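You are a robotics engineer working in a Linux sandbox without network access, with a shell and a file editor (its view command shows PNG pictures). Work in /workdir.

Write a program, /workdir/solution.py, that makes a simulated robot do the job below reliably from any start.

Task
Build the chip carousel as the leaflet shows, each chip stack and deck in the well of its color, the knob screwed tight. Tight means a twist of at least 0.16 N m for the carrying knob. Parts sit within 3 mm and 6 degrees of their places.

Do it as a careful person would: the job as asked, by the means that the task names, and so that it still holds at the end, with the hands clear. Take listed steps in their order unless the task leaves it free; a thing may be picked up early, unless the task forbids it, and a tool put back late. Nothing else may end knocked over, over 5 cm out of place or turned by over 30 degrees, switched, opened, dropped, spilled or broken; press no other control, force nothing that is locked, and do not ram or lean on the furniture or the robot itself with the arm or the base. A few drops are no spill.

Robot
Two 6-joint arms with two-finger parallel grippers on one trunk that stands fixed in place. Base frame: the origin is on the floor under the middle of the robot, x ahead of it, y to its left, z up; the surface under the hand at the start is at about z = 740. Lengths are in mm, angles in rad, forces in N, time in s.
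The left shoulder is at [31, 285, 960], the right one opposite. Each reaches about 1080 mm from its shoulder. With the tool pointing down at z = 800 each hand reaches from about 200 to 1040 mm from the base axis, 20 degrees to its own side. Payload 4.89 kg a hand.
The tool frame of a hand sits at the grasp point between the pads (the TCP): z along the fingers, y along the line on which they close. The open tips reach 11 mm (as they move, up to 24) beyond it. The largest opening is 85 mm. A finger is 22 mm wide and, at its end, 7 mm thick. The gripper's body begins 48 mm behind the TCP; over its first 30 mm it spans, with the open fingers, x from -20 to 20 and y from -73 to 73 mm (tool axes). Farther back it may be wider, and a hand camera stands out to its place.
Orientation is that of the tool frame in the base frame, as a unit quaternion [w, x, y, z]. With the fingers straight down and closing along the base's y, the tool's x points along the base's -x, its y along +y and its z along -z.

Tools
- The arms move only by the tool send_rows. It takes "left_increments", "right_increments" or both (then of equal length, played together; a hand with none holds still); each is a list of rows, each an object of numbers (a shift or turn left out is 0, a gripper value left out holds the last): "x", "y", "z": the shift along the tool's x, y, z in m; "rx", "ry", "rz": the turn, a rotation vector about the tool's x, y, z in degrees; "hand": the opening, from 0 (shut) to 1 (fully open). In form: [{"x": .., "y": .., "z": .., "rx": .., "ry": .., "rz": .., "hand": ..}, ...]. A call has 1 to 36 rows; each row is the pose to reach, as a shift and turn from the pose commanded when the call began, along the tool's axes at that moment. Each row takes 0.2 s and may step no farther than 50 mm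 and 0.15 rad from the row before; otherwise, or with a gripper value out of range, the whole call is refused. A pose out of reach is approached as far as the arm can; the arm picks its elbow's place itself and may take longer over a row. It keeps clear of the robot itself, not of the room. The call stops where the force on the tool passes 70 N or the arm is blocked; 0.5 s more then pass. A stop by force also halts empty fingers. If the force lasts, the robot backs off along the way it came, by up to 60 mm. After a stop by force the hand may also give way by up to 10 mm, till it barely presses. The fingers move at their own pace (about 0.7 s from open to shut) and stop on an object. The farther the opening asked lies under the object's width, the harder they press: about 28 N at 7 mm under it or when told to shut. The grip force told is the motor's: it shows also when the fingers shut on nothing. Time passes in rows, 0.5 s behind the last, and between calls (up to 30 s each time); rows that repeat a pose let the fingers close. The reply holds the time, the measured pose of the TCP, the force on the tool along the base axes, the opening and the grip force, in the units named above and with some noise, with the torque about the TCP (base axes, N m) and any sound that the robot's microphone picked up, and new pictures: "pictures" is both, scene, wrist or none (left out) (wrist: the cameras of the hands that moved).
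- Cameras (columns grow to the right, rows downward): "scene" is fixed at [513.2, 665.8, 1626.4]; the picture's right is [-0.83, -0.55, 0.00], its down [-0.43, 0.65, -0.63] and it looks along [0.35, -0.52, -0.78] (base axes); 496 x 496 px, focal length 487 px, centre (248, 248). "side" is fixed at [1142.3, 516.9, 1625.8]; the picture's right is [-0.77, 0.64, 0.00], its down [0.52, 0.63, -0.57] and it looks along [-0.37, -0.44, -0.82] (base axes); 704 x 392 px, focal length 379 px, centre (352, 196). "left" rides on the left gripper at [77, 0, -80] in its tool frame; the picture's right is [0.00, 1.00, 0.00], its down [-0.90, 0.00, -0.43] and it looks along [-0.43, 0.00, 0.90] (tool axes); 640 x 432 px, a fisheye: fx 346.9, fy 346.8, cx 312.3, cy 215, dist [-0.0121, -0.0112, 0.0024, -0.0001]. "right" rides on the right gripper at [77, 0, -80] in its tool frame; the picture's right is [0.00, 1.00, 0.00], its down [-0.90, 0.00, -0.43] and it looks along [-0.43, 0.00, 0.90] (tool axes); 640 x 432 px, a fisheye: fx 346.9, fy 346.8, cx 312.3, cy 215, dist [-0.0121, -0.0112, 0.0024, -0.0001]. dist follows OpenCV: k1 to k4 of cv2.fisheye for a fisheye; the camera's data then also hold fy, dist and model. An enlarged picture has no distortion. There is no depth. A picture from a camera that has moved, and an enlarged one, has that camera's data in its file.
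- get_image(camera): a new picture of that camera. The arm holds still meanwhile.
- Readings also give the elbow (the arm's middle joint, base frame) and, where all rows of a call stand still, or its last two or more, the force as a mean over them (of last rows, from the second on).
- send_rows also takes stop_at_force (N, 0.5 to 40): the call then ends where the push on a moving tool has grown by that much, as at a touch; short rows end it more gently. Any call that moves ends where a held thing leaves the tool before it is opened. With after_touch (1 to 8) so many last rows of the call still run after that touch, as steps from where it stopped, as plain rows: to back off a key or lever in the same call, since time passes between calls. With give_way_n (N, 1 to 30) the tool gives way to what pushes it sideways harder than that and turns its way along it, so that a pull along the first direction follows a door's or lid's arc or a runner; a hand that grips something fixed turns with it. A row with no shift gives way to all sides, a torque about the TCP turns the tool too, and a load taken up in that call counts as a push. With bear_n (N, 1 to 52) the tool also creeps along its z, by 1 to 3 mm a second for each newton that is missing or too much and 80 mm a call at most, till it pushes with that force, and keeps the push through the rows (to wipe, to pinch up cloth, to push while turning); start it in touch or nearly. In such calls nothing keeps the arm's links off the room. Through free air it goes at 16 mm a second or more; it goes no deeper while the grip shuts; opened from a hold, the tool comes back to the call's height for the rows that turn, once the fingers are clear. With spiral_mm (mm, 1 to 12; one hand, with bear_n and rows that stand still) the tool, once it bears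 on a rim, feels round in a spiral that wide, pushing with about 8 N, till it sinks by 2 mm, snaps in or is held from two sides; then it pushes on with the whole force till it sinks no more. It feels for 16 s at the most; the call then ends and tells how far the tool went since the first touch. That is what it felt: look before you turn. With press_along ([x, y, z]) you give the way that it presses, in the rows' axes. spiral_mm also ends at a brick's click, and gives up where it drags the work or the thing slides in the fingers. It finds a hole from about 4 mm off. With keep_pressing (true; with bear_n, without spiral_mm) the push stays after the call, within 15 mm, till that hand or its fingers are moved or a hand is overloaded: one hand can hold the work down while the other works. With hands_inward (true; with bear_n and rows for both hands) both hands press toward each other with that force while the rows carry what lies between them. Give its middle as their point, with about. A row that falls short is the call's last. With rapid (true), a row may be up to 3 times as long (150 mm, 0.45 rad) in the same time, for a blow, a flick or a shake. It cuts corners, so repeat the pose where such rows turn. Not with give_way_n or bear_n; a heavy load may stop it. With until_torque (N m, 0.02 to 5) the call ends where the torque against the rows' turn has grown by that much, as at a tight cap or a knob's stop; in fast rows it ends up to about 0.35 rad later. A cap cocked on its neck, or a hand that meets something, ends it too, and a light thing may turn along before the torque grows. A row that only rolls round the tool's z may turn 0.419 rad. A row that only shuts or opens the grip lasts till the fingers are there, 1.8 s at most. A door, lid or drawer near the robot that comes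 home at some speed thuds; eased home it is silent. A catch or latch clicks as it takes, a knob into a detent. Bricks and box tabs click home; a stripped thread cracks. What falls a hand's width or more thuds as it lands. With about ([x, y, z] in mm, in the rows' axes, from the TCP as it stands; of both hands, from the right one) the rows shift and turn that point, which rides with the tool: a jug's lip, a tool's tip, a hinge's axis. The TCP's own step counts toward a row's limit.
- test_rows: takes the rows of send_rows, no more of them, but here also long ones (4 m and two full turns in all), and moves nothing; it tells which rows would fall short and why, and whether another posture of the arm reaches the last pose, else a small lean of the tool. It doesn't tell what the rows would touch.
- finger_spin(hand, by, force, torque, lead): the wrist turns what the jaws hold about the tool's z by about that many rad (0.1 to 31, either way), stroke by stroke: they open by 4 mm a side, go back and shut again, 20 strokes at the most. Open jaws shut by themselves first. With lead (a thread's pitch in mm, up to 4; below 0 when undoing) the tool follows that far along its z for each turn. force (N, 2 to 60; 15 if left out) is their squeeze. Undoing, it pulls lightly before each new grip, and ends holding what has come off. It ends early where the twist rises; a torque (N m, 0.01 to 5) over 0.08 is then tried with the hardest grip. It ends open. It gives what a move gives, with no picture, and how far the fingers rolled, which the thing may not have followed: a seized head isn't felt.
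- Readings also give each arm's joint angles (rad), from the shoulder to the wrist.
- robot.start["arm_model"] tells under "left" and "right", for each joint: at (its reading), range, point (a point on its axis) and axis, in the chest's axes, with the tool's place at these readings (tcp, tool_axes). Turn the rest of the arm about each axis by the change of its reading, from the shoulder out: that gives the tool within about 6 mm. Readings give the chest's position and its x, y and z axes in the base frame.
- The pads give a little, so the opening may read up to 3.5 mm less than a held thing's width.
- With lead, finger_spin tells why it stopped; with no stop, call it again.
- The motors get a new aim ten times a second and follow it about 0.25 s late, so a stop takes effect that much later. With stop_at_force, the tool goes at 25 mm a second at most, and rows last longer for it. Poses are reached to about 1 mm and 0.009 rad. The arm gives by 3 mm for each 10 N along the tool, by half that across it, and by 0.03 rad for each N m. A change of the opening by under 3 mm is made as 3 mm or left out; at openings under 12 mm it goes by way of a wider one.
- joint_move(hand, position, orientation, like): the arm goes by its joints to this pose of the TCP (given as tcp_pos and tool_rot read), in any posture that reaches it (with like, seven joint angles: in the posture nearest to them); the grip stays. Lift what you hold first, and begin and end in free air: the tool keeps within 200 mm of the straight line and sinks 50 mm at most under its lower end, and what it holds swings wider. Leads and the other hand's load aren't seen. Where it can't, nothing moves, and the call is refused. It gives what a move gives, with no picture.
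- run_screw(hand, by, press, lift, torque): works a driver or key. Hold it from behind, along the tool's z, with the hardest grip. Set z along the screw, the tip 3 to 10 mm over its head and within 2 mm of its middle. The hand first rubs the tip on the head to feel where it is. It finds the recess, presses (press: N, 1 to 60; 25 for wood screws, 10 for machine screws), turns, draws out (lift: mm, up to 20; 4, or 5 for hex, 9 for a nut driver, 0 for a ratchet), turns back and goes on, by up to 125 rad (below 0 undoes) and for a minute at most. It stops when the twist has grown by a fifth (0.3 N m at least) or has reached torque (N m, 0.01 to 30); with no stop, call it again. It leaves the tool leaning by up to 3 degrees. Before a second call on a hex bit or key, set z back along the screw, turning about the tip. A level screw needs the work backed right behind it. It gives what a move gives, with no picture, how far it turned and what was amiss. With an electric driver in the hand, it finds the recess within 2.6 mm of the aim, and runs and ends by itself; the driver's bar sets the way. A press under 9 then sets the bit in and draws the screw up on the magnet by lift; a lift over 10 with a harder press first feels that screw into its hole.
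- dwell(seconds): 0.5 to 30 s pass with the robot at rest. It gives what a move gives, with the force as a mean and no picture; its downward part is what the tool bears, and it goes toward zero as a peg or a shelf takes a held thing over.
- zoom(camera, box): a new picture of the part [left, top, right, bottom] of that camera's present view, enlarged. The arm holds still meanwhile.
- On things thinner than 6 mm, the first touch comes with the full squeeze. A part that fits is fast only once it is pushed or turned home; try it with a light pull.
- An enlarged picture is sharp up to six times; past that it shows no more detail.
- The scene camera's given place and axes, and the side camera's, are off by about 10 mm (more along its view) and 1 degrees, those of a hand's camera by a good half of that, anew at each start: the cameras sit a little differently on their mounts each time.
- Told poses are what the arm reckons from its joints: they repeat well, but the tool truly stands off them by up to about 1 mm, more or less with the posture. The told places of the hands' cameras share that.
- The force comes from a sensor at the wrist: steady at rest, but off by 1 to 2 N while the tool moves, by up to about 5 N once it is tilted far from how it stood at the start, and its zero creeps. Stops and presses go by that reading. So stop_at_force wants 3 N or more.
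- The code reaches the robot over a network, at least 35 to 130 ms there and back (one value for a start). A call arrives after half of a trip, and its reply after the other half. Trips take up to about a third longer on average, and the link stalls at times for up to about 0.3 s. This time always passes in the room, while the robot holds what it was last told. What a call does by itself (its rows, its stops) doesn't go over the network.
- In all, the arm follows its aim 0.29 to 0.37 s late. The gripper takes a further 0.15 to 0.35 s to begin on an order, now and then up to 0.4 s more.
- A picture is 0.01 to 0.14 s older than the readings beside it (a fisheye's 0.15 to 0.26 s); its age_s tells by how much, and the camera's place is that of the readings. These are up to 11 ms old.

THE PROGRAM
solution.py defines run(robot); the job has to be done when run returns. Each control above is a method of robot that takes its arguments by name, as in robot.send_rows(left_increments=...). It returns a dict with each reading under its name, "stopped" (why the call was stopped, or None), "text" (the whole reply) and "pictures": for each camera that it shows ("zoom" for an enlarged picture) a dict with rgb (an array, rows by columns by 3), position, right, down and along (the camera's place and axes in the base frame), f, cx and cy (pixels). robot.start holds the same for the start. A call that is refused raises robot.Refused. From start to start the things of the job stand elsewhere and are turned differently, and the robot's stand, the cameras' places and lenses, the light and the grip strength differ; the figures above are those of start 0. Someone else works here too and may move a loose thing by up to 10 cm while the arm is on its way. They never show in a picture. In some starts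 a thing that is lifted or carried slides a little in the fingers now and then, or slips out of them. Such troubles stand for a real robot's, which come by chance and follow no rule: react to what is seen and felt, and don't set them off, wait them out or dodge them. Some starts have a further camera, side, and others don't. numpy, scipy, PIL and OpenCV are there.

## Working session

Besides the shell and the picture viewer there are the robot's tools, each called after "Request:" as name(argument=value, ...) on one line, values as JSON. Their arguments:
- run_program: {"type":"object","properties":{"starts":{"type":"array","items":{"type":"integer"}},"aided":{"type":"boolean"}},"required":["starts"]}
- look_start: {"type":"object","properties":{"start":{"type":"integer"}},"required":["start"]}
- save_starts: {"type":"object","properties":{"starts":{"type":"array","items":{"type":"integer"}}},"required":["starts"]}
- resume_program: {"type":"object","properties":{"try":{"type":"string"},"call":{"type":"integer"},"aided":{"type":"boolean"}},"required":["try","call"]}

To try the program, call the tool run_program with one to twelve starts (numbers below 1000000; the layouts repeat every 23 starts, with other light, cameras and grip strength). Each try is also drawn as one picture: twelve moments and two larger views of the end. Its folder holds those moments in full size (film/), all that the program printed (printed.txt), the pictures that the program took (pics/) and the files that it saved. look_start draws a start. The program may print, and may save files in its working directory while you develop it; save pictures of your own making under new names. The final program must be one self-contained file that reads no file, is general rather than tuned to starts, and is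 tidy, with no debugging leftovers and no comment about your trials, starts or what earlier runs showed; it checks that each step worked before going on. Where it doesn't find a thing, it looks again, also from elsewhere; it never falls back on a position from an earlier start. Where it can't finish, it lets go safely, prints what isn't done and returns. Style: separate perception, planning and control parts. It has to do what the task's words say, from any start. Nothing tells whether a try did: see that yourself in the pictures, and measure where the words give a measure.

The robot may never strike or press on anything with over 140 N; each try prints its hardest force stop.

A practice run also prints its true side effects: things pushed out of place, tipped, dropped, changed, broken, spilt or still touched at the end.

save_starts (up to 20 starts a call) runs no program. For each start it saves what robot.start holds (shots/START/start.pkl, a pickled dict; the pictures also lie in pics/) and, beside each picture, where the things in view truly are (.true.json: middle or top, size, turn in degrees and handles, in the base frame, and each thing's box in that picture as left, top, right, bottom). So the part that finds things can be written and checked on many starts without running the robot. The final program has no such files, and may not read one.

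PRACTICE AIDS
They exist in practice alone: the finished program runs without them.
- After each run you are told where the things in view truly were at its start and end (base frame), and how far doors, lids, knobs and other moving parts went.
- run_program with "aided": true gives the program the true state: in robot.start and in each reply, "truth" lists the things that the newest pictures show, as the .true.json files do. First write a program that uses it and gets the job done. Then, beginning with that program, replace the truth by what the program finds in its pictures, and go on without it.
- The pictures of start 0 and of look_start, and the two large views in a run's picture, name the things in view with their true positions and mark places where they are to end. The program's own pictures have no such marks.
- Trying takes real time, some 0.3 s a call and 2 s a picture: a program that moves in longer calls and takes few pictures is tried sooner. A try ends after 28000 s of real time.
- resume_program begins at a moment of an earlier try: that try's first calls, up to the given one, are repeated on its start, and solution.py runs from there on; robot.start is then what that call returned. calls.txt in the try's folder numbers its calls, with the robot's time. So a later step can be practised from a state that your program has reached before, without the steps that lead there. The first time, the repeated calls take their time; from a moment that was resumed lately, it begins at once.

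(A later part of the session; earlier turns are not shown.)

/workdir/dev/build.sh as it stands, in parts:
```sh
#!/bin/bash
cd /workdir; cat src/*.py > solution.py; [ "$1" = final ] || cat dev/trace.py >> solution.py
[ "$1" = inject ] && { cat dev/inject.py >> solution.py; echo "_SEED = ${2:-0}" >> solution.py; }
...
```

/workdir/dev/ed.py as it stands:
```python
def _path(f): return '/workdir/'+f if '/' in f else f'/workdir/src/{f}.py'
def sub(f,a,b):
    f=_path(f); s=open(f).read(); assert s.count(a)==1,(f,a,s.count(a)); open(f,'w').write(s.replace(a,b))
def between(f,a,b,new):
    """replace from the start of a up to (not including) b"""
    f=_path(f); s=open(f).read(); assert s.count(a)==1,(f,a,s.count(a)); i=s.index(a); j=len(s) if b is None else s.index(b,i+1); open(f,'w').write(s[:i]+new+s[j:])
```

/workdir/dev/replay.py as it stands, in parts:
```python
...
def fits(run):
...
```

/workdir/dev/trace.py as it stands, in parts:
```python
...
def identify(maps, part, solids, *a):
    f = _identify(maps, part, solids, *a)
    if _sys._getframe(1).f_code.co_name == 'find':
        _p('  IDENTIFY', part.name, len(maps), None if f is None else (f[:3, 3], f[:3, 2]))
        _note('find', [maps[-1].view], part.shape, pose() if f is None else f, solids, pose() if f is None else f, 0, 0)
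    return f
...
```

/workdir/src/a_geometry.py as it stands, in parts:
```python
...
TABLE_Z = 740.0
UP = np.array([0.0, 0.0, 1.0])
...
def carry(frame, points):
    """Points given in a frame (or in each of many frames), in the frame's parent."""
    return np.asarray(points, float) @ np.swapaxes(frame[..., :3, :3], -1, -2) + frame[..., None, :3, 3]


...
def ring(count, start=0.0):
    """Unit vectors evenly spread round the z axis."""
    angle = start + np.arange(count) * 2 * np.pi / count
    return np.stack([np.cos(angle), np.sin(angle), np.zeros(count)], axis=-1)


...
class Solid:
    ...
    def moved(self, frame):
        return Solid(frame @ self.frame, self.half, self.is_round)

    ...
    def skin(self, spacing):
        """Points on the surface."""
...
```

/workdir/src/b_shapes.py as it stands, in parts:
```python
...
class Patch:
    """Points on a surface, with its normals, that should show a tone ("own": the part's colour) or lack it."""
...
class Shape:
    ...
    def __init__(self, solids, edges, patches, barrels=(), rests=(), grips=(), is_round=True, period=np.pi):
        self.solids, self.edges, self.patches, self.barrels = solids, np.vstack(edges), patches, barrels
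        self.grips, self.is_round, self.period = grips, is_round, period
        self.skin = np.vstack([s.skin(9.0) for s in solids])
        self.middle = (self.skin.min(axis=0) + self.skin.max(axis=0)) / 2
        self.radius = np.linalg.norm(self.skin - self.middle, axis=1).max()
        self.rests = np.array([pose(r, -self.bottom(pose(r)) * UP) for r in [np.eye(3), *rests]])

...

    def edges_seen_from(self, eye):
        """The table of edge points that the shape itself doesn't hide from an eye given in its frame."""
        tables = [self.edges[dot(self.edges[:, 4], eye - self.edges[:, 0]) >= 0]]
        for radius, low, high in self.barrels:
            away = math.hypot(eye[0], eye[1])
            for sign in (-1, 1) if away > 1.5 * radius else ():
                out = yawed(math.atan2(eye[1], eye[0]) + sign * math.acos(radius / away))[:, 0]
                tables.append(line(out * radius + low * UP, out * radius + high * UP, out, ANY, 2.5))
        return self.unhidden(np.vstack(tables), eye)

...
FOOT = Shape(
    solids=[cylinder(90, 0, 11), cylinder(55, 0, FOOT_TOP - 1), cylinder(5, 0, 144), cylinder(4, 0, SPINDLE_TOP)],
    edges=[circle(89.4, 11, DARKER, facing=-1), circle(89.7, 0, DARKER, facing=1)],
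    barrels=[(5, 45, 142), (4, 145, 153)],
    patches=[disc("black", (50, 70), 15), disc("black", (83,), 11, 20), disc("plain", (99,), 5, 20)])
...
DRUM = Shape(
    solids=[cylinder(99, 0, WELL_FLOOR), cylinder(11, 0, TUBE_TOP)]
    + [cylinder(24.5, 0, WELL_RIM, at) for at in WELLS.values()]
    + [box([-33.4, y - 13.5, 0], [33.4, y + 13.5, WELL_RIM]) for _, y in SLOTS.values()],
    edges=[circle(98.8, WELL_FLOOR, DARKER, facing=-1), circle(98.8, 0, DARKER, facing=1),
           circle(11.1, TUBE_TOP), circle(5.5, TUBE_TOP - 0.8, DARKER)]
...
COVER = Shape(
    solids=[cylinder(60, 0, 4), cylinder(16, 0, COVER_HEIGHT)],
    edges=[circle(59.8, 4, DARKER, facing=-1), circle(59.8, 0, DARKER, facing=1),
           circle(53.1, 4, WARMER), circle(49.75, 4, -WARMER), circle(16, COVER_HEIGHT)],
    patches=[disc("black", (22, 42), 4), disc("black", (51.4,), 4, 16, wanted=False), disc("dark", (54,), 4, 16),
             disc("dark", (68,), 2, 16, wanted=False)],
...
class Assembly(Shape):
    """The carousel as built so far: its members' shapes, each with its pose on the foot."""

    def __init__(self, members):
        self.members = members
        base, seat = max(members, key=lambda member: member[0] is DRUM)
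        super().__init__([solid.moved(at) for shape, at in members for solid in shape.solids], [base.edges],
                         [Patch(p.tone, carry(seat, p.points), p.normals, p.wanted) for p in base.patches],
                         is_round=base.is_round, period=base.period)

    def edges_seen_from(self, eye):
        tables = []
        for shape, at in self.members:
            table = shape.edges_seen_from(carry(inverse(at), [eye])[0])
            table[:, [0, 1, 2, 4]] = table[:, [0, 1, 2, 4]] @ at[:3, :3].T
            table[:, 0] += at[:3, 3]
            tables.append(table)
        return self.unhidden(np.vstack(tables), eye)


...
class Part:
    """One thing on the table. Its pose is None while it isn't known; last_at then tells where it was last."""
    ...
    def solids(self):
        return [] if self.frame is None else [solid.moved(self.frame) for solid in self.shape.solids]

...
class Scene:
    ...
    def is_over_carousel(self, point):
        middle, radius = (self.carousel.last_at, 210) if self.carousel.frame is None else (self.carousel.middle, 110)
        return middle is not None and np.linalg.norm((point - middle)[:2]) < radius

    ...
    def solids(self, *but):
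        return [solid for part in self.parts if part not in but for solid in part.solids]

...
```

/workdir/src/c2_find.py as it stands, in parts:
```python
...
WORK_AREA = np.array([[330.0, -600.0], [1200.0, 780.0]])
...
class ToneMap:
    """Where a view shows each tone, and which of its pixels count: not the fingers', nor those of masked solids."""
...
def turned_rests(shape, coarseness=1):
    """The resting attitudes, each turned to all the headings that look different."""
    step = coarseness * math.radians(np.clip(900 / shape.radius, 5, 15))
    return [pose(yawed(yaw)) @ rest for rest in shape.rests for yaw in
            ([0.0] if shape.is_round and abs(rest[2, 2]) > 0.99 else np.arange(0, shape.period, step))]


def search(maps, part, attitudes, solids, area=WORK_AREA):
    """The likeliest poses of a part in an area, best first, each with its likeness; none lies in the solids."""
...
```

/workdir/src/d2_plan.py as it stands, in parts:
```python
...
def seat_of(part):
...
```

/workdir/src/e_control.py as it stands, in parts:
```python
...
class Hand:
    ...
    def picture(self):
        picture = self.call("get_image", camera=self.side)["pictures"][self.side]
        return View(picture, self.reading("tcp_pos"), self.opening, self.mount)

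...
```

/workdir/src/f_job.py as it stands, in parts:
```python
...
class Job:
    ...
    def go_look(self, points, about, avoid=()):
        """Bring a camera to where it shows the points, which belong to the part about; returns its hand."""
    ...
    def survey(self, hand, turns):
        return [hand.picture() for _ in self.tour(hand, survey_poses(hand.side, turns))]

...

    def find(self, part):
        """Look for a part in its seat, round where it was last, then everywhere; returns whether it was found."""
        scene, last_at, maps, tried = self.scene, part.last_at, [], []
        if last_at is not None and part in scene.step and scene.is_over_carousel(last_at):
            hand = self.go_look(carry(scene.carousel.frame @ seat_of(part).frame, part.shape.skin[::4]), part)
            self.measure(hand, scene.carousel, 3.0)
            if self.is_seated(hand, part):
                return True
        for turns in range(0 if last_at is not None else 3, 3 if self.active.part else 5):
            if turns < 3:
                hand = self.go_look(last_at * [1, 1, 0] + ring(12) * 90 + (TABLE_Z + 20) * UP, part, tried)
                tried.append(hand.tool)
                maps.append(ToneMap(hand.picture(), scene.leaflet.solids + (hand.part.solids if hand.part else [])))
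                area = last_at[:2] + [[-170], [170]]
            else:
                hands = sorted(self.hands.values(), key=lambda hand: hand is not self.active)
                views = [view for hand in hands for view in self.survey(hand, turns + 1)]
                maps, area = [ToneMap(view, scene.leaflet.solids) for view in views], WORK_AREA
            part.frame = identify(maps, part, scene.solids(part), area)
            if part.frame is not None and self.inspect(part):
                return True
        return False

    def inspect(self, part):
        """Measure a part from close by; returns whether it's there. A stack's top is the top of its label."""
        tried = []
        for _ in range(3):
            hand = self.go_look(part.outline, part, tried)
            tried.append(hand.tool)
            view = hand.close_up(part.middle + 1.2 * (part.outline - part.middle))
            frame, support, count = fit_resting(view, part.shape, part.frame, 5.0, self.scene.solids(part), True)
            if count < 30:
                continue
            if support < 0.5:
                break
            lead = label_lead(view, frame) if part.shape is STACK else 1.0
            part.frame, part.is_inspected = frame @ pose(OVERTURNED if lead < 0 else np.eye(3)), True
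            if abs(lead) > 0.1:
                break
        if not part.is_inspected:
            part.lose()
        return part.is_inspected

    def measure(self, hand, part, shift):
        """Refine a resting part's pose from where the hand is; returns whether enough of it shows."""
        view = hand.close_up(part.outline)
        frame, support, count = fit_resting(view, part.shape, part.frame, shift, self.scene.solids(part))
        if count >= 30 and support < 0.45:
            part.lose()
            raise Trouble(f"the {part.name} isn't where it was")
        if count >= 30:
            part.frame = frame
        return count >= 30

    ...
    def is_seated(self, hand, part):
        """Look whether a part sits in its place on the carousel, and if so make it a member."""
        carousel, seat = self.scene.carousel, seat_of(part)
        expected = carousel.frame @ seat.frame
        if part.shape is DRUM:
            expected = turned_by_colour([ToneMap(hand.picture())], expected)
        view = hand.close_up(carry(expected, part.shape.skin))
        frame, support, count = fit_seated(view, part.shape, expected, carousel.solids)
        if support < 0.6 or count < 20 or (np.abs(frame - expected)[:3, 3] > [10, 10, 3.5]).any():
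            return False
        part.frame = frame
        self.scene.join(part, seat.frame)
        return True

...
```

View /workdir/tmp/a.png

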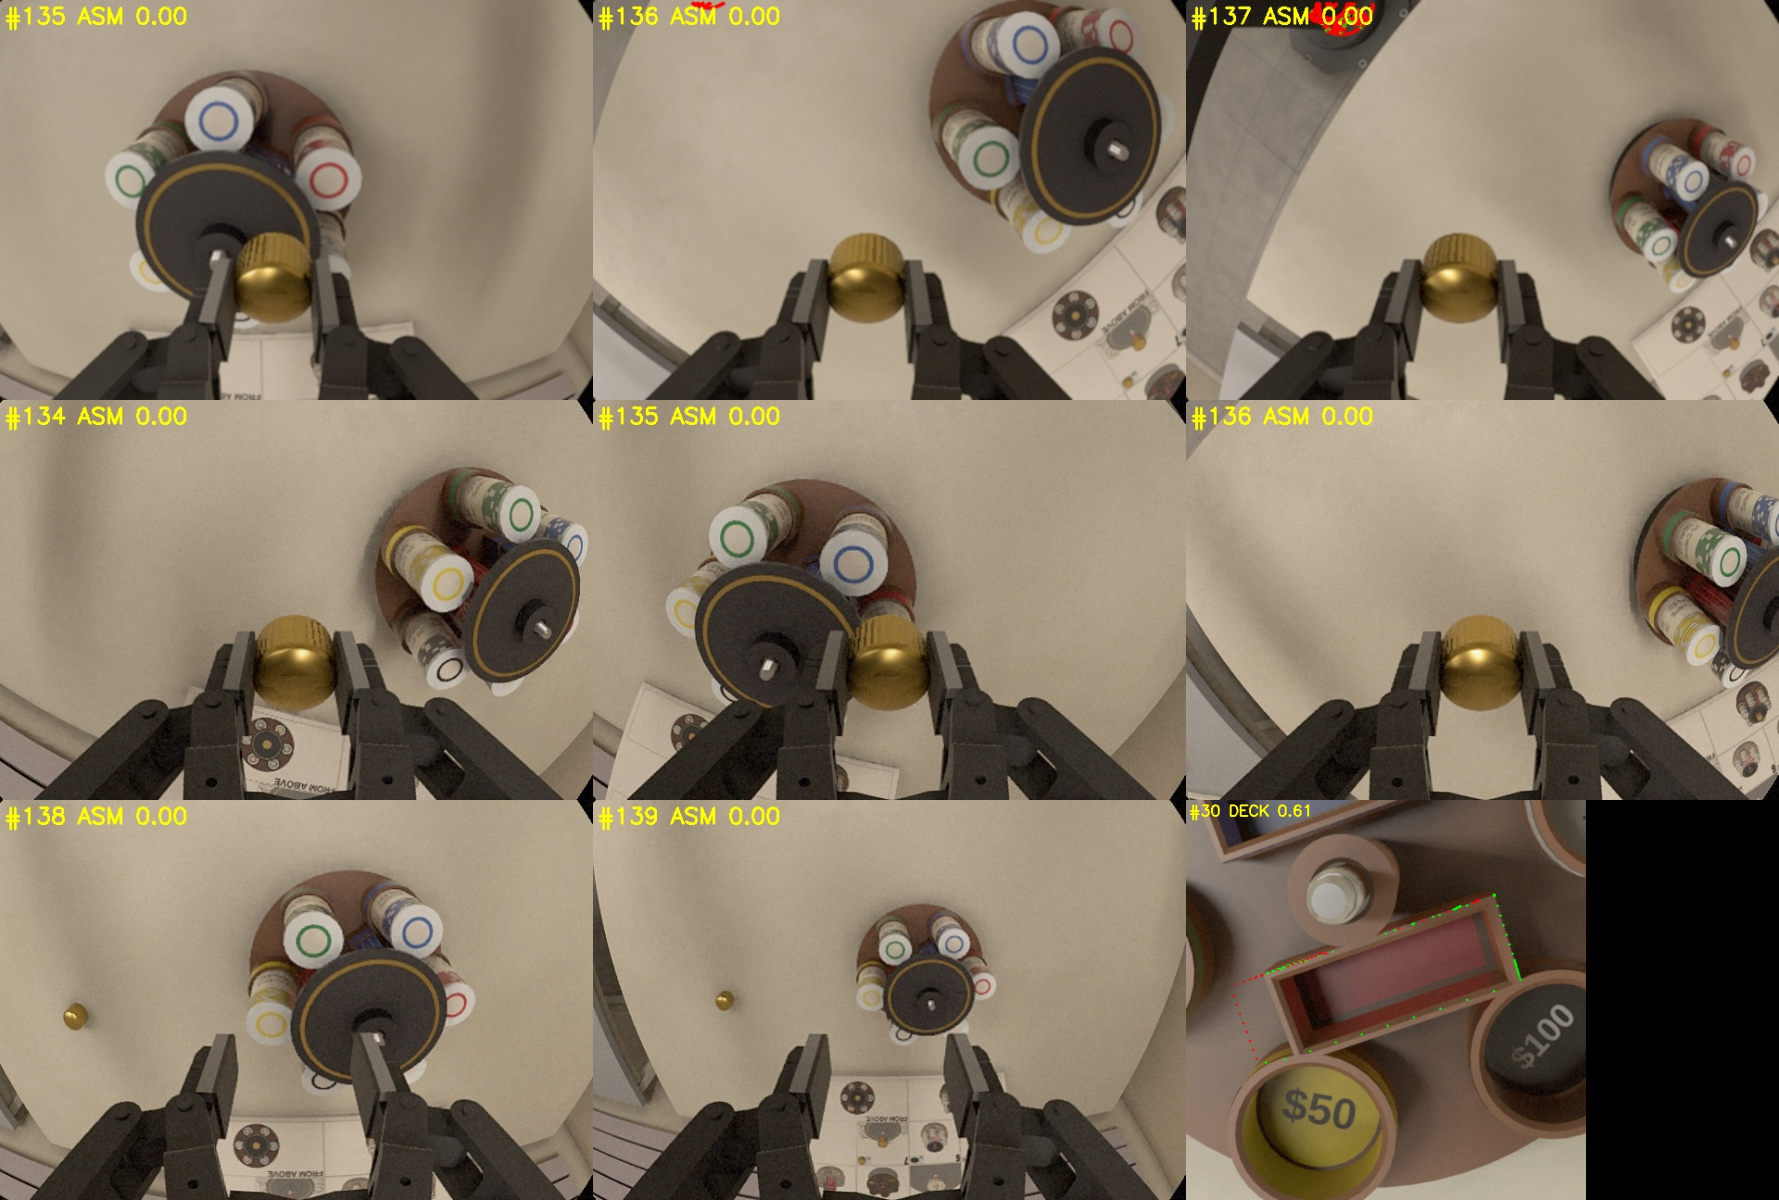

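```bash
cd /workdir; python3 - <<'E'
exec(open('/workdir/dev/ed.py').read())
between('b_shapes','''        base, seat = max(members''','''    def edges_seen_from(self, eye):
        tables = []
''','''        base, seat = next(member for member in members[::-1] if member[0] in (FOOT, DRUM, COVER))
        super().__init__([solid.moved(at) for shape, at in members for solid in shape.solids], [base.edges],
                         [Patch(p.tone, carry(seat, p.points), p.normals, p.wanted) for p in base.patches],
                         is_round=base is FOOT, period=DRUM.period)

''')
sub('b_shapes','''    """The carousel as built so far: its members' shapes, each with its pose on the foot."""''','''    """The carousel as built so far: its members' shapes, each with its pose on the foot. It is sought by the
    patches of its topmost large member."""''')
between('f_job','    def find(self, part):','    def inspect(self, part):','''    def find(self, part):
        """Look for a part; returns whether it was found. One that was last over the carousel may be in its seat:
        that is looked at first if it was lined up with it, else last."""
        scene, places = self.scene, [self.find_on_table]
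        if part.last_at is not None and part in scene.step and scene.is_over_carousel(part.last_at):
            off_seat = np.linalg.norm((part.last_at - (scene.carousel.frame @ seat_of(part).frame)[:3, 3])[:2])
            places.insert(int(off_seat > 8), self.find_in_seat)
        return any(place(part) for place in places)

    def find_in_seat(self, part):
        carousel, seat = self.scene.carousel, seat_of(part).frame
        hand = self.go_look(carry(carousel.frame @ seat, part.shape.skin[::4]), part)
        self.measure(hand, carousel, 3.0, [solid.moved(carousel.frame @ seat) for solid in part.shape.solids])
        return self.is_seated(hand, part)

    def find_on_table(self, part):
        """Look round where a part was last, from three sides, then twice over the whole table."""
        scene, last_at, maps, tried = self.scene, part.last_at, [], []
        for turns in range(0 if last_at is not None else 3, 3 if self.active.part else 5):
            if turns < 3:
                hand = self.go_look(last_at * [1, 1, 0] + ring(12) * 90 + (TABLE_Z + 20) * UP, part, tried)
                tried.append(hand.tool)
                maps.append(ToneMap(hand.picture(), scene.leaflet.solids + (hand.part.solids if hand.part else [])))
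                area = last_at[:2] + [[-170], [170]]
            else:
                hands = sorted(self.hands.values(), key=lambda hand: hand is not self.active)
                views = [view for hand in hands for view in self.survey(hand, turns + 1)]
                maps, area = [ToneMap(view, scene.leaflet.solids) for view in views], WORK_AREA
            part.frame = identify(maps, part, scene.solids(part), area)
            if part.frame is not None and self.inspect(part):
                return True
        return False

''')
sub('f_job','''    def measure(self, hand, part, shift):''','''    def measure(self, hand, part, shift, in_the_way=()):''')
sub('f_job','''part.frame, shift, self.scene.solids(part))
        if count >= 30 and''','''part.frame, shift, [*self.scene.solids(part), *in_the_way])
        if count >= 30 and''')
sub('f_job','''        if support < 0.6 or count < 20 or (np.abs(frame - expected)[:3, 3] > [10, 10, 3.5]).any():
''','''        is_off = (np.abs(frame - expected)[:3, 3] > [10, 10, 3.5]).any() or frame[2, 2] < math.cos(0.09)
        if support < 0.6 or count < 20 or is_off:
''')
sub('dev/trace.py',"f_code.co_name == 'find':","f_code.co_name == 'find_on_table':")
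E
cat > tmp/t32.py <<'E'
import sys; sys.argv=sys.argv[:1]
exec(open('/workdir/dev/replay.py').read())
for run,sets,true in (('018_start27',((135,),(135,136),(135,136,137),(136,),(137,)),(755,200,57)),('018_start30',((134,),(134,135),(134,135,136),(138,),(138,139),(136,)),(805,50,37))):
    F=fits(run)
    for ns in sets:
        p=Part('carousel',F[ns[0]]['shape']()); bl=F[ns[0]]['bl']
        maps=[ToneMap(F[n]['view'](),F[n]['bl']) for n in ns]; area=np.array(true[:2])+[-20,-70]+np.array([[-170],[170]])
        found=search(maps,p,turned_rests(p.shape),bl,area); f=identify(maps,p,bl,area)
        print(run,ns,[(f[:2,3],round(float(s),2)) for f,s in found[:2]],None if f is None else (f[:2,3],round(math.degrees(math.atan2(f[1,0],f[0,0])))),true)
E
python3 tmp/t32.py
```

```text
018_start27 (135,) [(array([757., 200.]), 0.79), (array([717., 200.]), 0.66)] (array([755.51, 200.04]), 66) (755, 200, 57)
018_start27 (135, 136) [(array([757., 200.]), 0.82), (array([717., 192.]), 0.64)] (array([753.59, 200.86]), 68) (755, 200, 57)
018_start27 (135, 136, 137) [(array([757., 200.]), 0.82), (array([733., 192.]), 0.63)] (array([753.59, 200.86]), 68) (755, 200, 57)
018_start27 (136,) [(array([757., 200.]), 0.83), (array([717., 192.]), 0.62)] (array([753.51, 201.04]), 57) (755, 200, 57)
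018_start27 (137,) [(array([757., 200.]), 0.78), (array([733., 208.]), 0.65)] (array([754.93, 202.9 ]), 58) (755, 200, 57)
018_start30 (134,) [(array([807.,  50.]), 0.84), (array([823.,  10.]), 0.6)] (array([808.01,  49.65]), 0) (805, 50, 37)
018_start30 (134, 135) [(array([807.,  50.]), 0.8), (array([783.,  42.]), 0.63)] (array([802.89,  49.76]), 46) (805, 50, 37)
018_start30 (134, 135, 136) [(array([807.,  50.]), 0.78), (array([799.,  26.]), 0.61)] (array([802.89,  49.76]), 46) (805, 50, 37)
018_start30 (138,) [(array([807.,  50.]), 0.84), (array([783.,  42.]), 0.62)] (array([805.77,  48.9 ]), 36) (805, 50, 37)
018_start30 (138, 139) [(array([807.,  50.]), 0.85), (array([783.,  42.]), 0.62)] (array([805.75,  48.84]), 36) (805, 50, 37)
018_start30 (136,) [(array([807.,  26.]), 0.68), (array([767.,  42.]), 0.61)] (array([809.29,  43.77]), 34) (805, 50, 37)
```

```bash
cd /workdir; ls; ls src dev tmp runs | head -150; wc -l src/*; cat dev/build.sh
```

```text
__pycache__
dev
pics
runs
shots
solution.py
src
start0
tmp
dev:
base.py
build.sh
caltest.py
collect.py
data.py
ed.py
inject.py
meas.py
mont.py
replay.py
summ.py
trace.py

runs:
003_start0
004_start0
005_start0
006_start23
007_start24
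007_start25
007_start26
007_start27
007_start28
007_start29
007_start30
007_start31
007_start32
007_start38
007_start40
007_start41
008_start0
008_start24
009_start0
009_start24
010_start0
010_start24
011_start0
011_start25
011_start26
011_start30
012_start0
012_start25
012_start26
012_start30
012_start31
012_start41
013_start31
013_start47
013_start49
013_start51
013_start52
013_start55
013_start56
013_start57
013_start58
013_start59
013_start60
013_start61
014_start108
014_start109
014_start110
014_start111
014_start112
014_start113
014_start114
014_start115
014_start116
014_start117
014_start118
014_start96
015_start109
015_start112
015_start113
016_start23
016_start24
016_start25
016_start26
016_start27
016_start28
016_start29
016_start30
017_start109
017_start113
018_start23
018_start24
018_start25
018_start26
018_start27
018_start28
018_start29
018_start30
019_start24
019_start25
019_start28
019_start30

src:
a_geometry.py
b_shapes.py
c1_fit.py
c2_find.py
d1_kinematics.py
d2_plan.py
e_control.py
f_job.py

tmp:
a.png
b.png
k.py
m0.png
m1.png
m1.py
m2.py
m3.py
m4.py
m5.py
mont.py
mounts.pkl
o1
o1.txt
o2
o2.txt
rest_before.txt
t1.py
t10.py
t11.py
t12.py
t13.py
t14.py
t15.py
t16.py
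t17.py
t2.py
t20.py
t21.py
t22.py
t23.py
t24.py
t25.py
t26.py
t27.py
t28.py
t29.py
t3.py
t30.py
t31.py
t32.py
t4.py
   155 src/a_geometry.py
   347 src/b_shapes.py
   210 src/c1_fit.py
   238 src/c2_find.py
    64 src/d1_kinematics.py
   378 src/d2_plan.py
   135 src/e_control.py
   412 src/f_job.py
  1939 total
#!/bin/bash
cd /workdir; cat src/*.py > solution.py; [ "$1" = final ] || cat dev/trace.py >> solution.py
[ "$1" = inject ] && { cat dev/inject.py >> solution.py; echo "_SEED = ${2:-0}" >> solution.py; }
python3 -m py_compile solution.py && wc -l solution.py
```

```bash
cd /workdir; cat src/f_job.py
```

```text
# ======================================================================================================
# The job
# ======================================================================================================

class Job:
    """Looks, plans and acts, part after part, and checks each step before it takes the next."""

    ATTEMPTS = 10
    MOST_SLIDE = 12.0  # how far a part may have slid in the fingers unseen
    TIGHT, PITCH = 0.25, 1.25  # the knob's torque in N m, and its thread's pitch

    def __init__(self, robot):
        readings = dict(robot.start)
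        self.hands = {side: Hand(robot, side, readings) for side in SIDES}
        self.scene, self.active = Scene(), self.hands["right"]
        self.planner = self.taken_from = None

    # ---------------------------------------------------------------------------------------- travelling

    def reach(self, hand, opening=None):
        """The room for a hand and its load, with the other arm where it stands."""
        other = self.hands["left" if hand.side == "right" else "right"]
        solids = self.scene.obstacles(hand.part) + arm_solids(other.arm, other.tool)
        if opening:
            return Reach(hand.arm, solids, opening)
        if hand.part:
            return Reach(hand.arm, solids, hand.opening, carry(hand.hold, hand.part.shape.skin[::3]))
        return Reach(hand.arm, solids, hand.opening)

    def go(self, hand, goal):
        if gap_between(hand.tool, goal)[0] > 1:
            path = self.reach(hand).route(hand.tool, goal)
            if path is None:
                raise Trouble(f"the {hand.side} arm has no clear way")
            hand.move(path)

    def use(self, hand):
        """Park the other arm."""
        for other in self.hands.values():
            if other is not hand and gap_between(other.tool, PARKED[other.side])[0] > 15:
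                self.go(other, PARKED[other.side])
        self.active = hand

    def go_look(self, points, about, avoid=()):
        """Bring a camera to where it shows the points, which belong to the part about; returns its hand."""
        target, options = points.mean(axis=0), []
        for hand in [self.active] if self.active.part else self.hands.values():
            riding = finger_solids(hand.opening)
            if hand.part:
                riding += [solid.moved(hand.hold) for solid in hand.part.shape.solids]
                tools = sidelong_poses(hand.tool, target)
                costs = np.linalg.norm(tools[:, :3, 3] - target, axis=1) / 250
            else:
                tools, distance, lean = camera_poses(target, [250, 320, 400, 500], [0.15, 0.4, 0.65, 0.9],
                                                     np.arange(-np.pi, np.pi, 0.35))
                costs = distance / 250 + (lean - 0.4) ** 2 + 0.8 * (hand is not self.active)
            reach = self.reach(hand) if hand is self.active else Reach(hand.arm, self.scene.obstacles(), hand.opening)
            found = viewpoint(reach, hand.tool, tools, costs, points, self.scene.solids(about, hand.part), riding, avoid)
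            options += [(*found, hand)] if found else []
        if not options:
            raise Trouble("there is no place from which to see it")
        tool, _, hand = min(options, key=lambda option: option[1])
        self.use(hand)
        self.go(hand, tool)
        return hand

    # ---------------------------------------------------------------------------------------- looking

    def tour(self, hand, tools):
        """Go to each of the poses to which there is a clear way."""
        self.use(hand)
        for tool in tools:
            path = self.reach(hand).route(hand.tool, tool)
            if path is not None:
                hand.move(path)
                yield tool

    def survey(self, hand, turns):
        return [hand.picture() for _ in self.tour(hand, survey_poses(hand.side, turns))]

    def calibrate(self, hand, views):
        """Find out how a hand's camera sits, by circling a part that its survey shows; returns whether it did."""
        identify_all(views, self.scene)
        handy = hand.arm.base + [560, -150 * SIDES[hand.side], -200]
        targets = [part for part in self.scene.loose if part.frame is not None and part.shape in (DRUM, STACK)]
        for part in sorted(targets, key=lambda p: np.linalg.norm(p.middle - handy) - 150 * (p.shape is DRUM))[:3]:
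            blockers, points = self.scene.solids(part), part.middle + 1.25 * (part.outline - part.middle)
            close_ups = [hand.close_up(points) for _ in self.tour(hand, orbit(self.reach(hand), part.middle))]
            if len(close_ups) > 4:
                frame = fit_mount(close_ups, part.shape, part.frame, blockers)
                supports = [fit_pose([view], part.shape, on_table(part.shape, frame, 0.3, 0.003, 0.2), blockers)[1]
                            for view in close_ups]
                if np.sort(supports)[1] > 0.5:
                    return True
                hand.mount.frame = CAMERA_MOUNT
        return False

    def take_stock(self):
        """Calibrate the cameras and find every part."""
        views = []
        for hand in (self.hands["right"], self.hands["left"]):
            for turns in range(3):
                own = self.survey(hand, turns)
                if self.calibrate(hand, own):
                    break
            views += own
        identify_all(views, self.scene)
        self.find_missing()
        centres = np.float32([part.middle[:2] for part in [self.scene.carousel, *self.scene.loose] if part.frame is not None])
        self.planner = Planner([hand.arm for hand in self.hands.values()], cv2.convexHull(centres)[:, 0])

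    def find_missing(self, wanted=None):
        """Look for the parts whose places aren't known. One that was sought in vain waits until it is wanted."""
        if self.scene.carousel.frame is None and not self.find(self.scene.carousel):
            raise DeadEnd("the carousel isn't to be seen")
        for part in list(self.scene.loose):
            if part.frame is None and (part is wanted or not part.was_sought):
                part.was_sought = not self.find(part)

    def find(self, part):
        """Look for a part; returns whether it was found. One that was last over the carousel may be in its seat:
        that is looked at first if it was lined up with it, else last."""
        scene, places = self.scene, [self.find_on_table]
        if part.last_at is not None and part in scene.step and scene.is_over_carousel(part.last_at):
            off_seat = np.linalg.norm((part.last_at - (scene.carousel.frame @ seat_of(part).frame)[:3, 3])[:2])
            places.insert(int(off_seat > 8), self.find_in_seat)
        return any(place(part) for place in places)

    def find_in_seat(self, part):
        carousel, seat = self.scene.carousel, seat_of(part).frame
        hand = self.go_look(carry(carousel.frame @ seat, part.shape.skin[::4]), part)
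        self.measure(hand, carousel, 3.0, [solid.moved(carousel.frame @ seat) for solid in part.shape.solids])
        return self.is_seated(hand, part)

    def find_on_table(self, part):
        """Look round where a part was last, from three sides, then twice over the whole table."""
        scene, last_at, maps, tried = self.scene, part.last_at, [], []
        for turns in range(0 if last_at is not None else 3, 3 if self.active.part else 5):
            if turns < 3:
                hand = self.go_look(last_at * [1, 1, 0] + ring(12) * 90 + (TABLE_Z + 20) * UP, part, tried)
                tried.append(hand.tool)
                maps.append(ToneMap(hand.picture(), scene.leaflet.solids + (hand.part.solids if hand.part else [])))
                area = last_at[:2] + [[-170], [170]]
            else:
                hands = sorted(self.hands.values(), key=lambda hand: hand is not self.active)
                views = [view for hand in hands for view in self.survey(hand, turns + 1)]
                maps, area = [ToneMap(view, scene.leaflet.solids) for view in views], WORK_AREA
            part.frame = identify(maps, part, scene.solids(part), area)
            if part.frame is not None and self.inspect(part):
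                return True
        return False

    def inspect(self, part):
        """Measure a part from close by; returns whether it's there. A stack's top is the top of its label."""
        tried = []
        for _ in range(3):
            hand = self.go_look(part.outline, part, tried)
            tried.append(hand.tool)
            view = hand.close_up(part.middle + 1.2 * (part.outline - part.middle))
            frame, support, count = fit_resting(view, part.shape, part.frame, 5.0, self.scene.solids(part), True)
            if count < 30:
                continue
            if support < 0.5:
                break
            lead = label_lead(view, frame) if part.shape is STACK else 1.0
            part.frame, part.is_inspected = frame @ pose(OVERTURNED if lead < 0 else np.eye(3)), True
            if abs(lead) > 0.1:
                break
        if not part.is_inspected:
            part.lose()
        return part.is_inspected

    def measure(self, hand, part, shift, in_the_way=()):
        """Refine a resting part's pose from where the hand is; returns whether enough of it shows."""
        view = hand.close_up(part.outline)
        frame, support, count = fit_resting(view, part.shape, part.frame, shift, [*self.scene.solids(part), *in_the_way])
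        if count >= 30 and support < 0.45:
            part.lose()
            raise Trouble(f"the {part.name} isn't where it was")
        if count >= 30:
            part.frame = frame
        return count >= 30

    def measure_hold(self, hand):
        """Refine how the held part lies between the fingers."""
        view = hand.close_up(hand.part.outline)
        frame, support, count = fit_held(view, hand.part.shape, hand.hold)
        if count > 20 and support > 0.45:
            hand.hold = inverse(view.tool) @ frame
            hand.part.frame = hand.tool @ hand.hold

    def glance(self, hand, but):
        """Make sure that the other loose parts in view are where they were."""
        view = hand.picture()
        gone = [part for part in self.scene.loose
                if part is not but and part.frame is not None and is_gone(view, part, self.scene.solids(part))]
        for part in gone:
            part.lose()
        if gone:
            raise Trouble(f"the {gone[0].name} isn't where it was")

    # ---------------------------------------------------------------------------------------- handling

    def pick(self, hand, part, transfer):
        """Come down over a part, correcting by what the camera shows, grip it and lift it."""
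        part.frame, grasp = transfer.start, inverse(transfer.start) @ transfer.pick
        self.use(hand)
        hand.open_to(open_for(transfer.grip.width))
        self.go(hand, shifted(transfer.pick, transfer.pick_rise * UP))
        self.glance(hand, part)
        self.measure(hand, part, 3.0)
        if gap_between(part.frame, transfer.start)[0] > 8 or gap_between(part.frame, transfer.start)[1] > 0.15:
            raise Trouble("it lies otherwise than planned for")
        hand.glide(shifted(part.frame @ grasp, transfer.pick_rise * UP))
        if hand.feel_to(shifted(part.frame @ grasp, 2 * UP), 4.0):
            part.is_inspected = False
            raise Trouble("the fingers met something on their way down")
        self.measure(hand, part, 1.5)
        if gap_between(part.frame @ grasp, hand.tool)[0] > 7:
            raise Trouble("it lies otherwise than planned for")
        hand.feel_to(part.frame @ grasp, 2.0)
        hand.grip(part, transfer.grip.width)
        self.taken_from = part.frame
        hand.glide(shifted(hand.tool, transfer.pick_rise * UP), 12.0)

    def aim(self, hand, ends, entry, costs=0.0):
        """Which of the end poses the hand can bring its part to, as it holds it now."""
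        choice = placement(self.reach(hand, open_for(hand.width)), hand.part.shape, hand.hold, ends, entry, hand.tool, costs)
        if choice is None:
            raise Trouble("the hand has no room to set it down as it holds it")
        return choice

    def let_go(self, hand, part, clear=0.0):
        """Open the fingers and go straight up, past the part's top and at least as far as would lift it to a height."""
        rise = max(part.shape.top(part.frame) + 55 - hand.tool[2, 3], clear - part.shape.bottom(part.frame), 50)
        hand.open_to(open_for(hand.width))
        hand.glide(shifted(hand.tool, rise * UP), 12.0)

    def set_down(self, hand, end):
        """Stand or lay the held part on the table. Where it touches early, it may have slid in the fingers."""
        part = hand.part
        self.go(hand, hand.over(end, TABLE_Z + 35))
        self.glance(hand, part)
        for allowance in (2.5, 2.5, self.MOST_SLIDE):
            self.measure_hold(hand)
            self.aim(hand, end[None], TABLE_Z + 20)
            hand.glide(hand.over(end, TABLE_Z + 25))
            if not hand.feel_to(hand.over(end, TABLE_Z + 8), 4.0):
                hand.feel_to(hand.over(end, TABLE_Z - 4), 0.8)
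            if part.shape.bottom(part.frame) < TABLE_Z + allowance:
                part.frame = end
                return self.let_go(hand, part)
            hand.glide(hand.over(end, TABLE_Z + 35), 8.0)
        raise Trouble("something lies in the way on the table")

    def line_up(self, hand, end):
        """Bring the held part to just above the rim of its guide, by sight; returns the pose that it is to take."""
        carousel, seat, hover = self.scene.carousel, seat_of(hand.part), TABLE_Z + SPINDLE_TOP + 25
        self.go(hand, hand.over(end, hover))
        if not self.measure(hand, carousel, 3.0):
            self.measure(self.go_look(carousel.outline, carousel), carousel, 3.0)
            self.go(hand, hand.over(end, hover))
        self.measure_hold(hand)
        choice = self.aim(hand, seat.ends(carousel.frame), TABLE_Z + SPINDLE_TOP)
        self.go(hand, hand.over(seat.ends(carousel.frame)[choice], hover))
        if hand.feel_to(hand.over(seat.ends(carousel.frame)[choice], TABLE_Z + seat.entry + 12), 5.0):
            raise Trouble("it met something above its seat")
        self.measure(hand, carousel, 1.5)
        self.measure_hold(hand)
        end = seat.ends(carousel.frame)[choice]
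        self.aim(hand, end[None], TABLE_Z + seat.entry)
        hand.glide(hand.over(end, TABLE_Z + seat.entry + 8))
        return end

    def lower_home(self, hand, end, entry):
        """Lower the held part past the rim of its guide, feeling round where it catches."""
        part, floor = hand.part, hand.part.shape.bottom(end)
        for allowance in (2.0, 2.0, self.MOST_SLIDE, self.MOST_SLIDE):
            for height, step in ((entry - 8, 1.0), (floor + 6, 4.0), (floor - 4, 0.8)):
                if height < part.shape.bottom(part.frame) and hand.feel_to(hand.over(end, height), step):
                    break
            if part.shape.bottom(part.frame) > floor + allowance:
                self.measure_hold(hand)
            if part.shape.bottom(part.frame) < floor + allowance:
                return
            hand.feel_for_hole()
            end = shifted(end, (part.frame - end)[:3, 3] * [1, 1, 0])
        raise Trouble(f"it stuck {part.shape.bottom(part.frame) - floor:.0f} mm above its seat")

    def screw(self, hand, end, entry):
        """Set the knob on the thread and turn it till it is tight."""
        if np.linalg.norm(hand.hold[:2, 3]) > 2.5 or tilt_of(hand.tool) > 0.05:
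            raise Trouble("it has shifted in the fingers")
        hand.feel_to(hand.over(end, entry - 8), 0.8)
        hand.screw(self.PITCH, self.TIGHT)

    def is_seated(self, hand, part):
        """Look whether a part sits in its place on the carousel, and if so make it a member."""
        carousel, seat = self.scene.carousel, seat_of(part)
        expected = carousel.frame @ seat.frame
        if part.shape is DRUM:
            expected = turned_by_colour([ToneMap(hand.picture())], expected)
        view = hand.close_up(carry(expected, part.shape.skin))
        frame, support, count = fit_seated(view, part.shape, expected, carousel.solids)
        is_off = (np.abs(frame - expected)[:3, 3] > [10, 10, 3.5]).any() or frame[2, 2] < math.cos(0.09)
        if support < 0.6 or count < 20 or is_off:
            return False
        part.frame = frame
        self.scene.join(part, seat.frame)
        return True

    def set_in(self, hand, end):
        """Set the held part in its place on the carousel, let go, and look that it sits there."""
        part, entry = hand.part, TABLE_Z + seat_of(hand.part).entry
        end = self.line_up(hand, end)
        (self.screw if part.shape is KNOB else self.lower_home)(hand, end, entry)
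        part.frame = end
        self.let_go(hand, part, TABLE_Z + SPINDLE_TOP + 25)
        if not self.is_seated(hand, part):
            part.lose()
            raise Trouble("it doesn't sit in its place")

    def back_off(self):
        """After a trouble, go straight up; a part that is still held goes back onto the table as it was taken."""
        hand, rise = self.active, 50.0
        if hand.part and self.scene.is_over_carousel(hand.part.middle):
            rise = max(TABLE_Z + SPINDLE_TOP + 25 - hand.part.shape.bottom(hand.part.frame), 0)
        hand.follow(straight(hand.tool, shifted(hand.tool, rise * UP), 8.0))
        if hand.part and self.scene.carousel.frame is None:
            self.find(self.scene.carousel)
        if hand.part:
            rest = shifted(self.taken_from, -self.taken_from[:3, 3] * [1, 1, 0] - TABLE_Z * UP)
            solids = self.scene.obstacles(hand.part)
            ends, costs = self.planner.table_ends(hand.part.shape, rest[None], solids, self.taken_from[:3, 3])
            self.set_down(hand, ends[self.aim(hand, ends, TABLE_Z + 20, costs)])

    def choose(self, part):
        """The part to move next on the way to setting one in, with its transfer; that is None if there is no way.
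        What lies in the drum's way is moved aside, and so is a part that is too hemmed in to be turned over."""
        planner, scene = self.planner, self.scene
        for other in scene.under_drum() if part.shape is DRUM else ():
            transfer = (other.is_inspected or self.inspect(other)) and planner.aside(other, scene.obstacles(other))
            if transfer:
                return other, transfer
        solids = scene.obstacles(part)
        return part, planner.next_transfer(part, part.frame, scene.carousel.frame, solids) or planner.aside(part, solids)

    def carry_out(self, part, transfer):
        hand = self.hands[transfer.side]
        try:
            self.pick(hand, part, transfer)
            (self.set_in if transfer.is_final else self.set_down)(hand, transfer.end)
        except Trouble:
            part.setbacks.append(transfer)
            raise

    def install(self, part):
        """Take a part to its seat, by way of the table where the grip has to change; returns whether it's there."""
        is_troubled = False
        for _ in range(self.ATTEMPTS):
            try:
                if is_troubled:
                    self.back_off()
                is_troubled = False
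                if part.frame is not None and not part.is_inspected:
                    self.inspect(part)
                self.find_missing(part)
                if part in self.scene.loose and part.frame is not None:
                    mover, transfer = self.choose(part)
                    if transfer is None:
                        break
                    self.carry_out(mover, transfer)
                if part not in self.scene.loose or part.frame is None:
                    break
            except Trouble as trouble:
                print(f"{part.name}: {trouble}")
                is_troubled = True
        if is_troubled:
            self.back_off()
        return part not in self.scene.loose

    def build(self):
        self.take_stock()
        while self.scene.loose:
            if not any(self.install(part) for part in self.scene.step):
                raise DeadEnd(f"found no way to set in the {self.scene.step[0].name}")

    def withdraw(self):
        """Go up, set down what is still held, if need be on whatever lies below, and take both hands away."""
        hand = self.active
        for _ in range(3):
            with contextlib.suppress(Trouble):
                self.back_off()
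            if not hand.part:
                break
        else:
            hand.feel_to(shifted(hand.tool, (TABLE_Z - hand.part.shape.bottom(hand.part.frame)) * UP), 2.0)
            self.let_go(hand, hand.part)
        self.use(None)


def run(robot):
    job = Job(robot)
    for step in (job.build, job.withdraw):
        try:
            step()
        except (Trouble, DeadEnd, robot.Refused) as reason:
            print(f"Stopped: {reason}")
    left = [part.name for part in job.scene.loose]
    print("Not done: " + ", ".join(left) if left else "The carousel is built and its knob is tight.")
```

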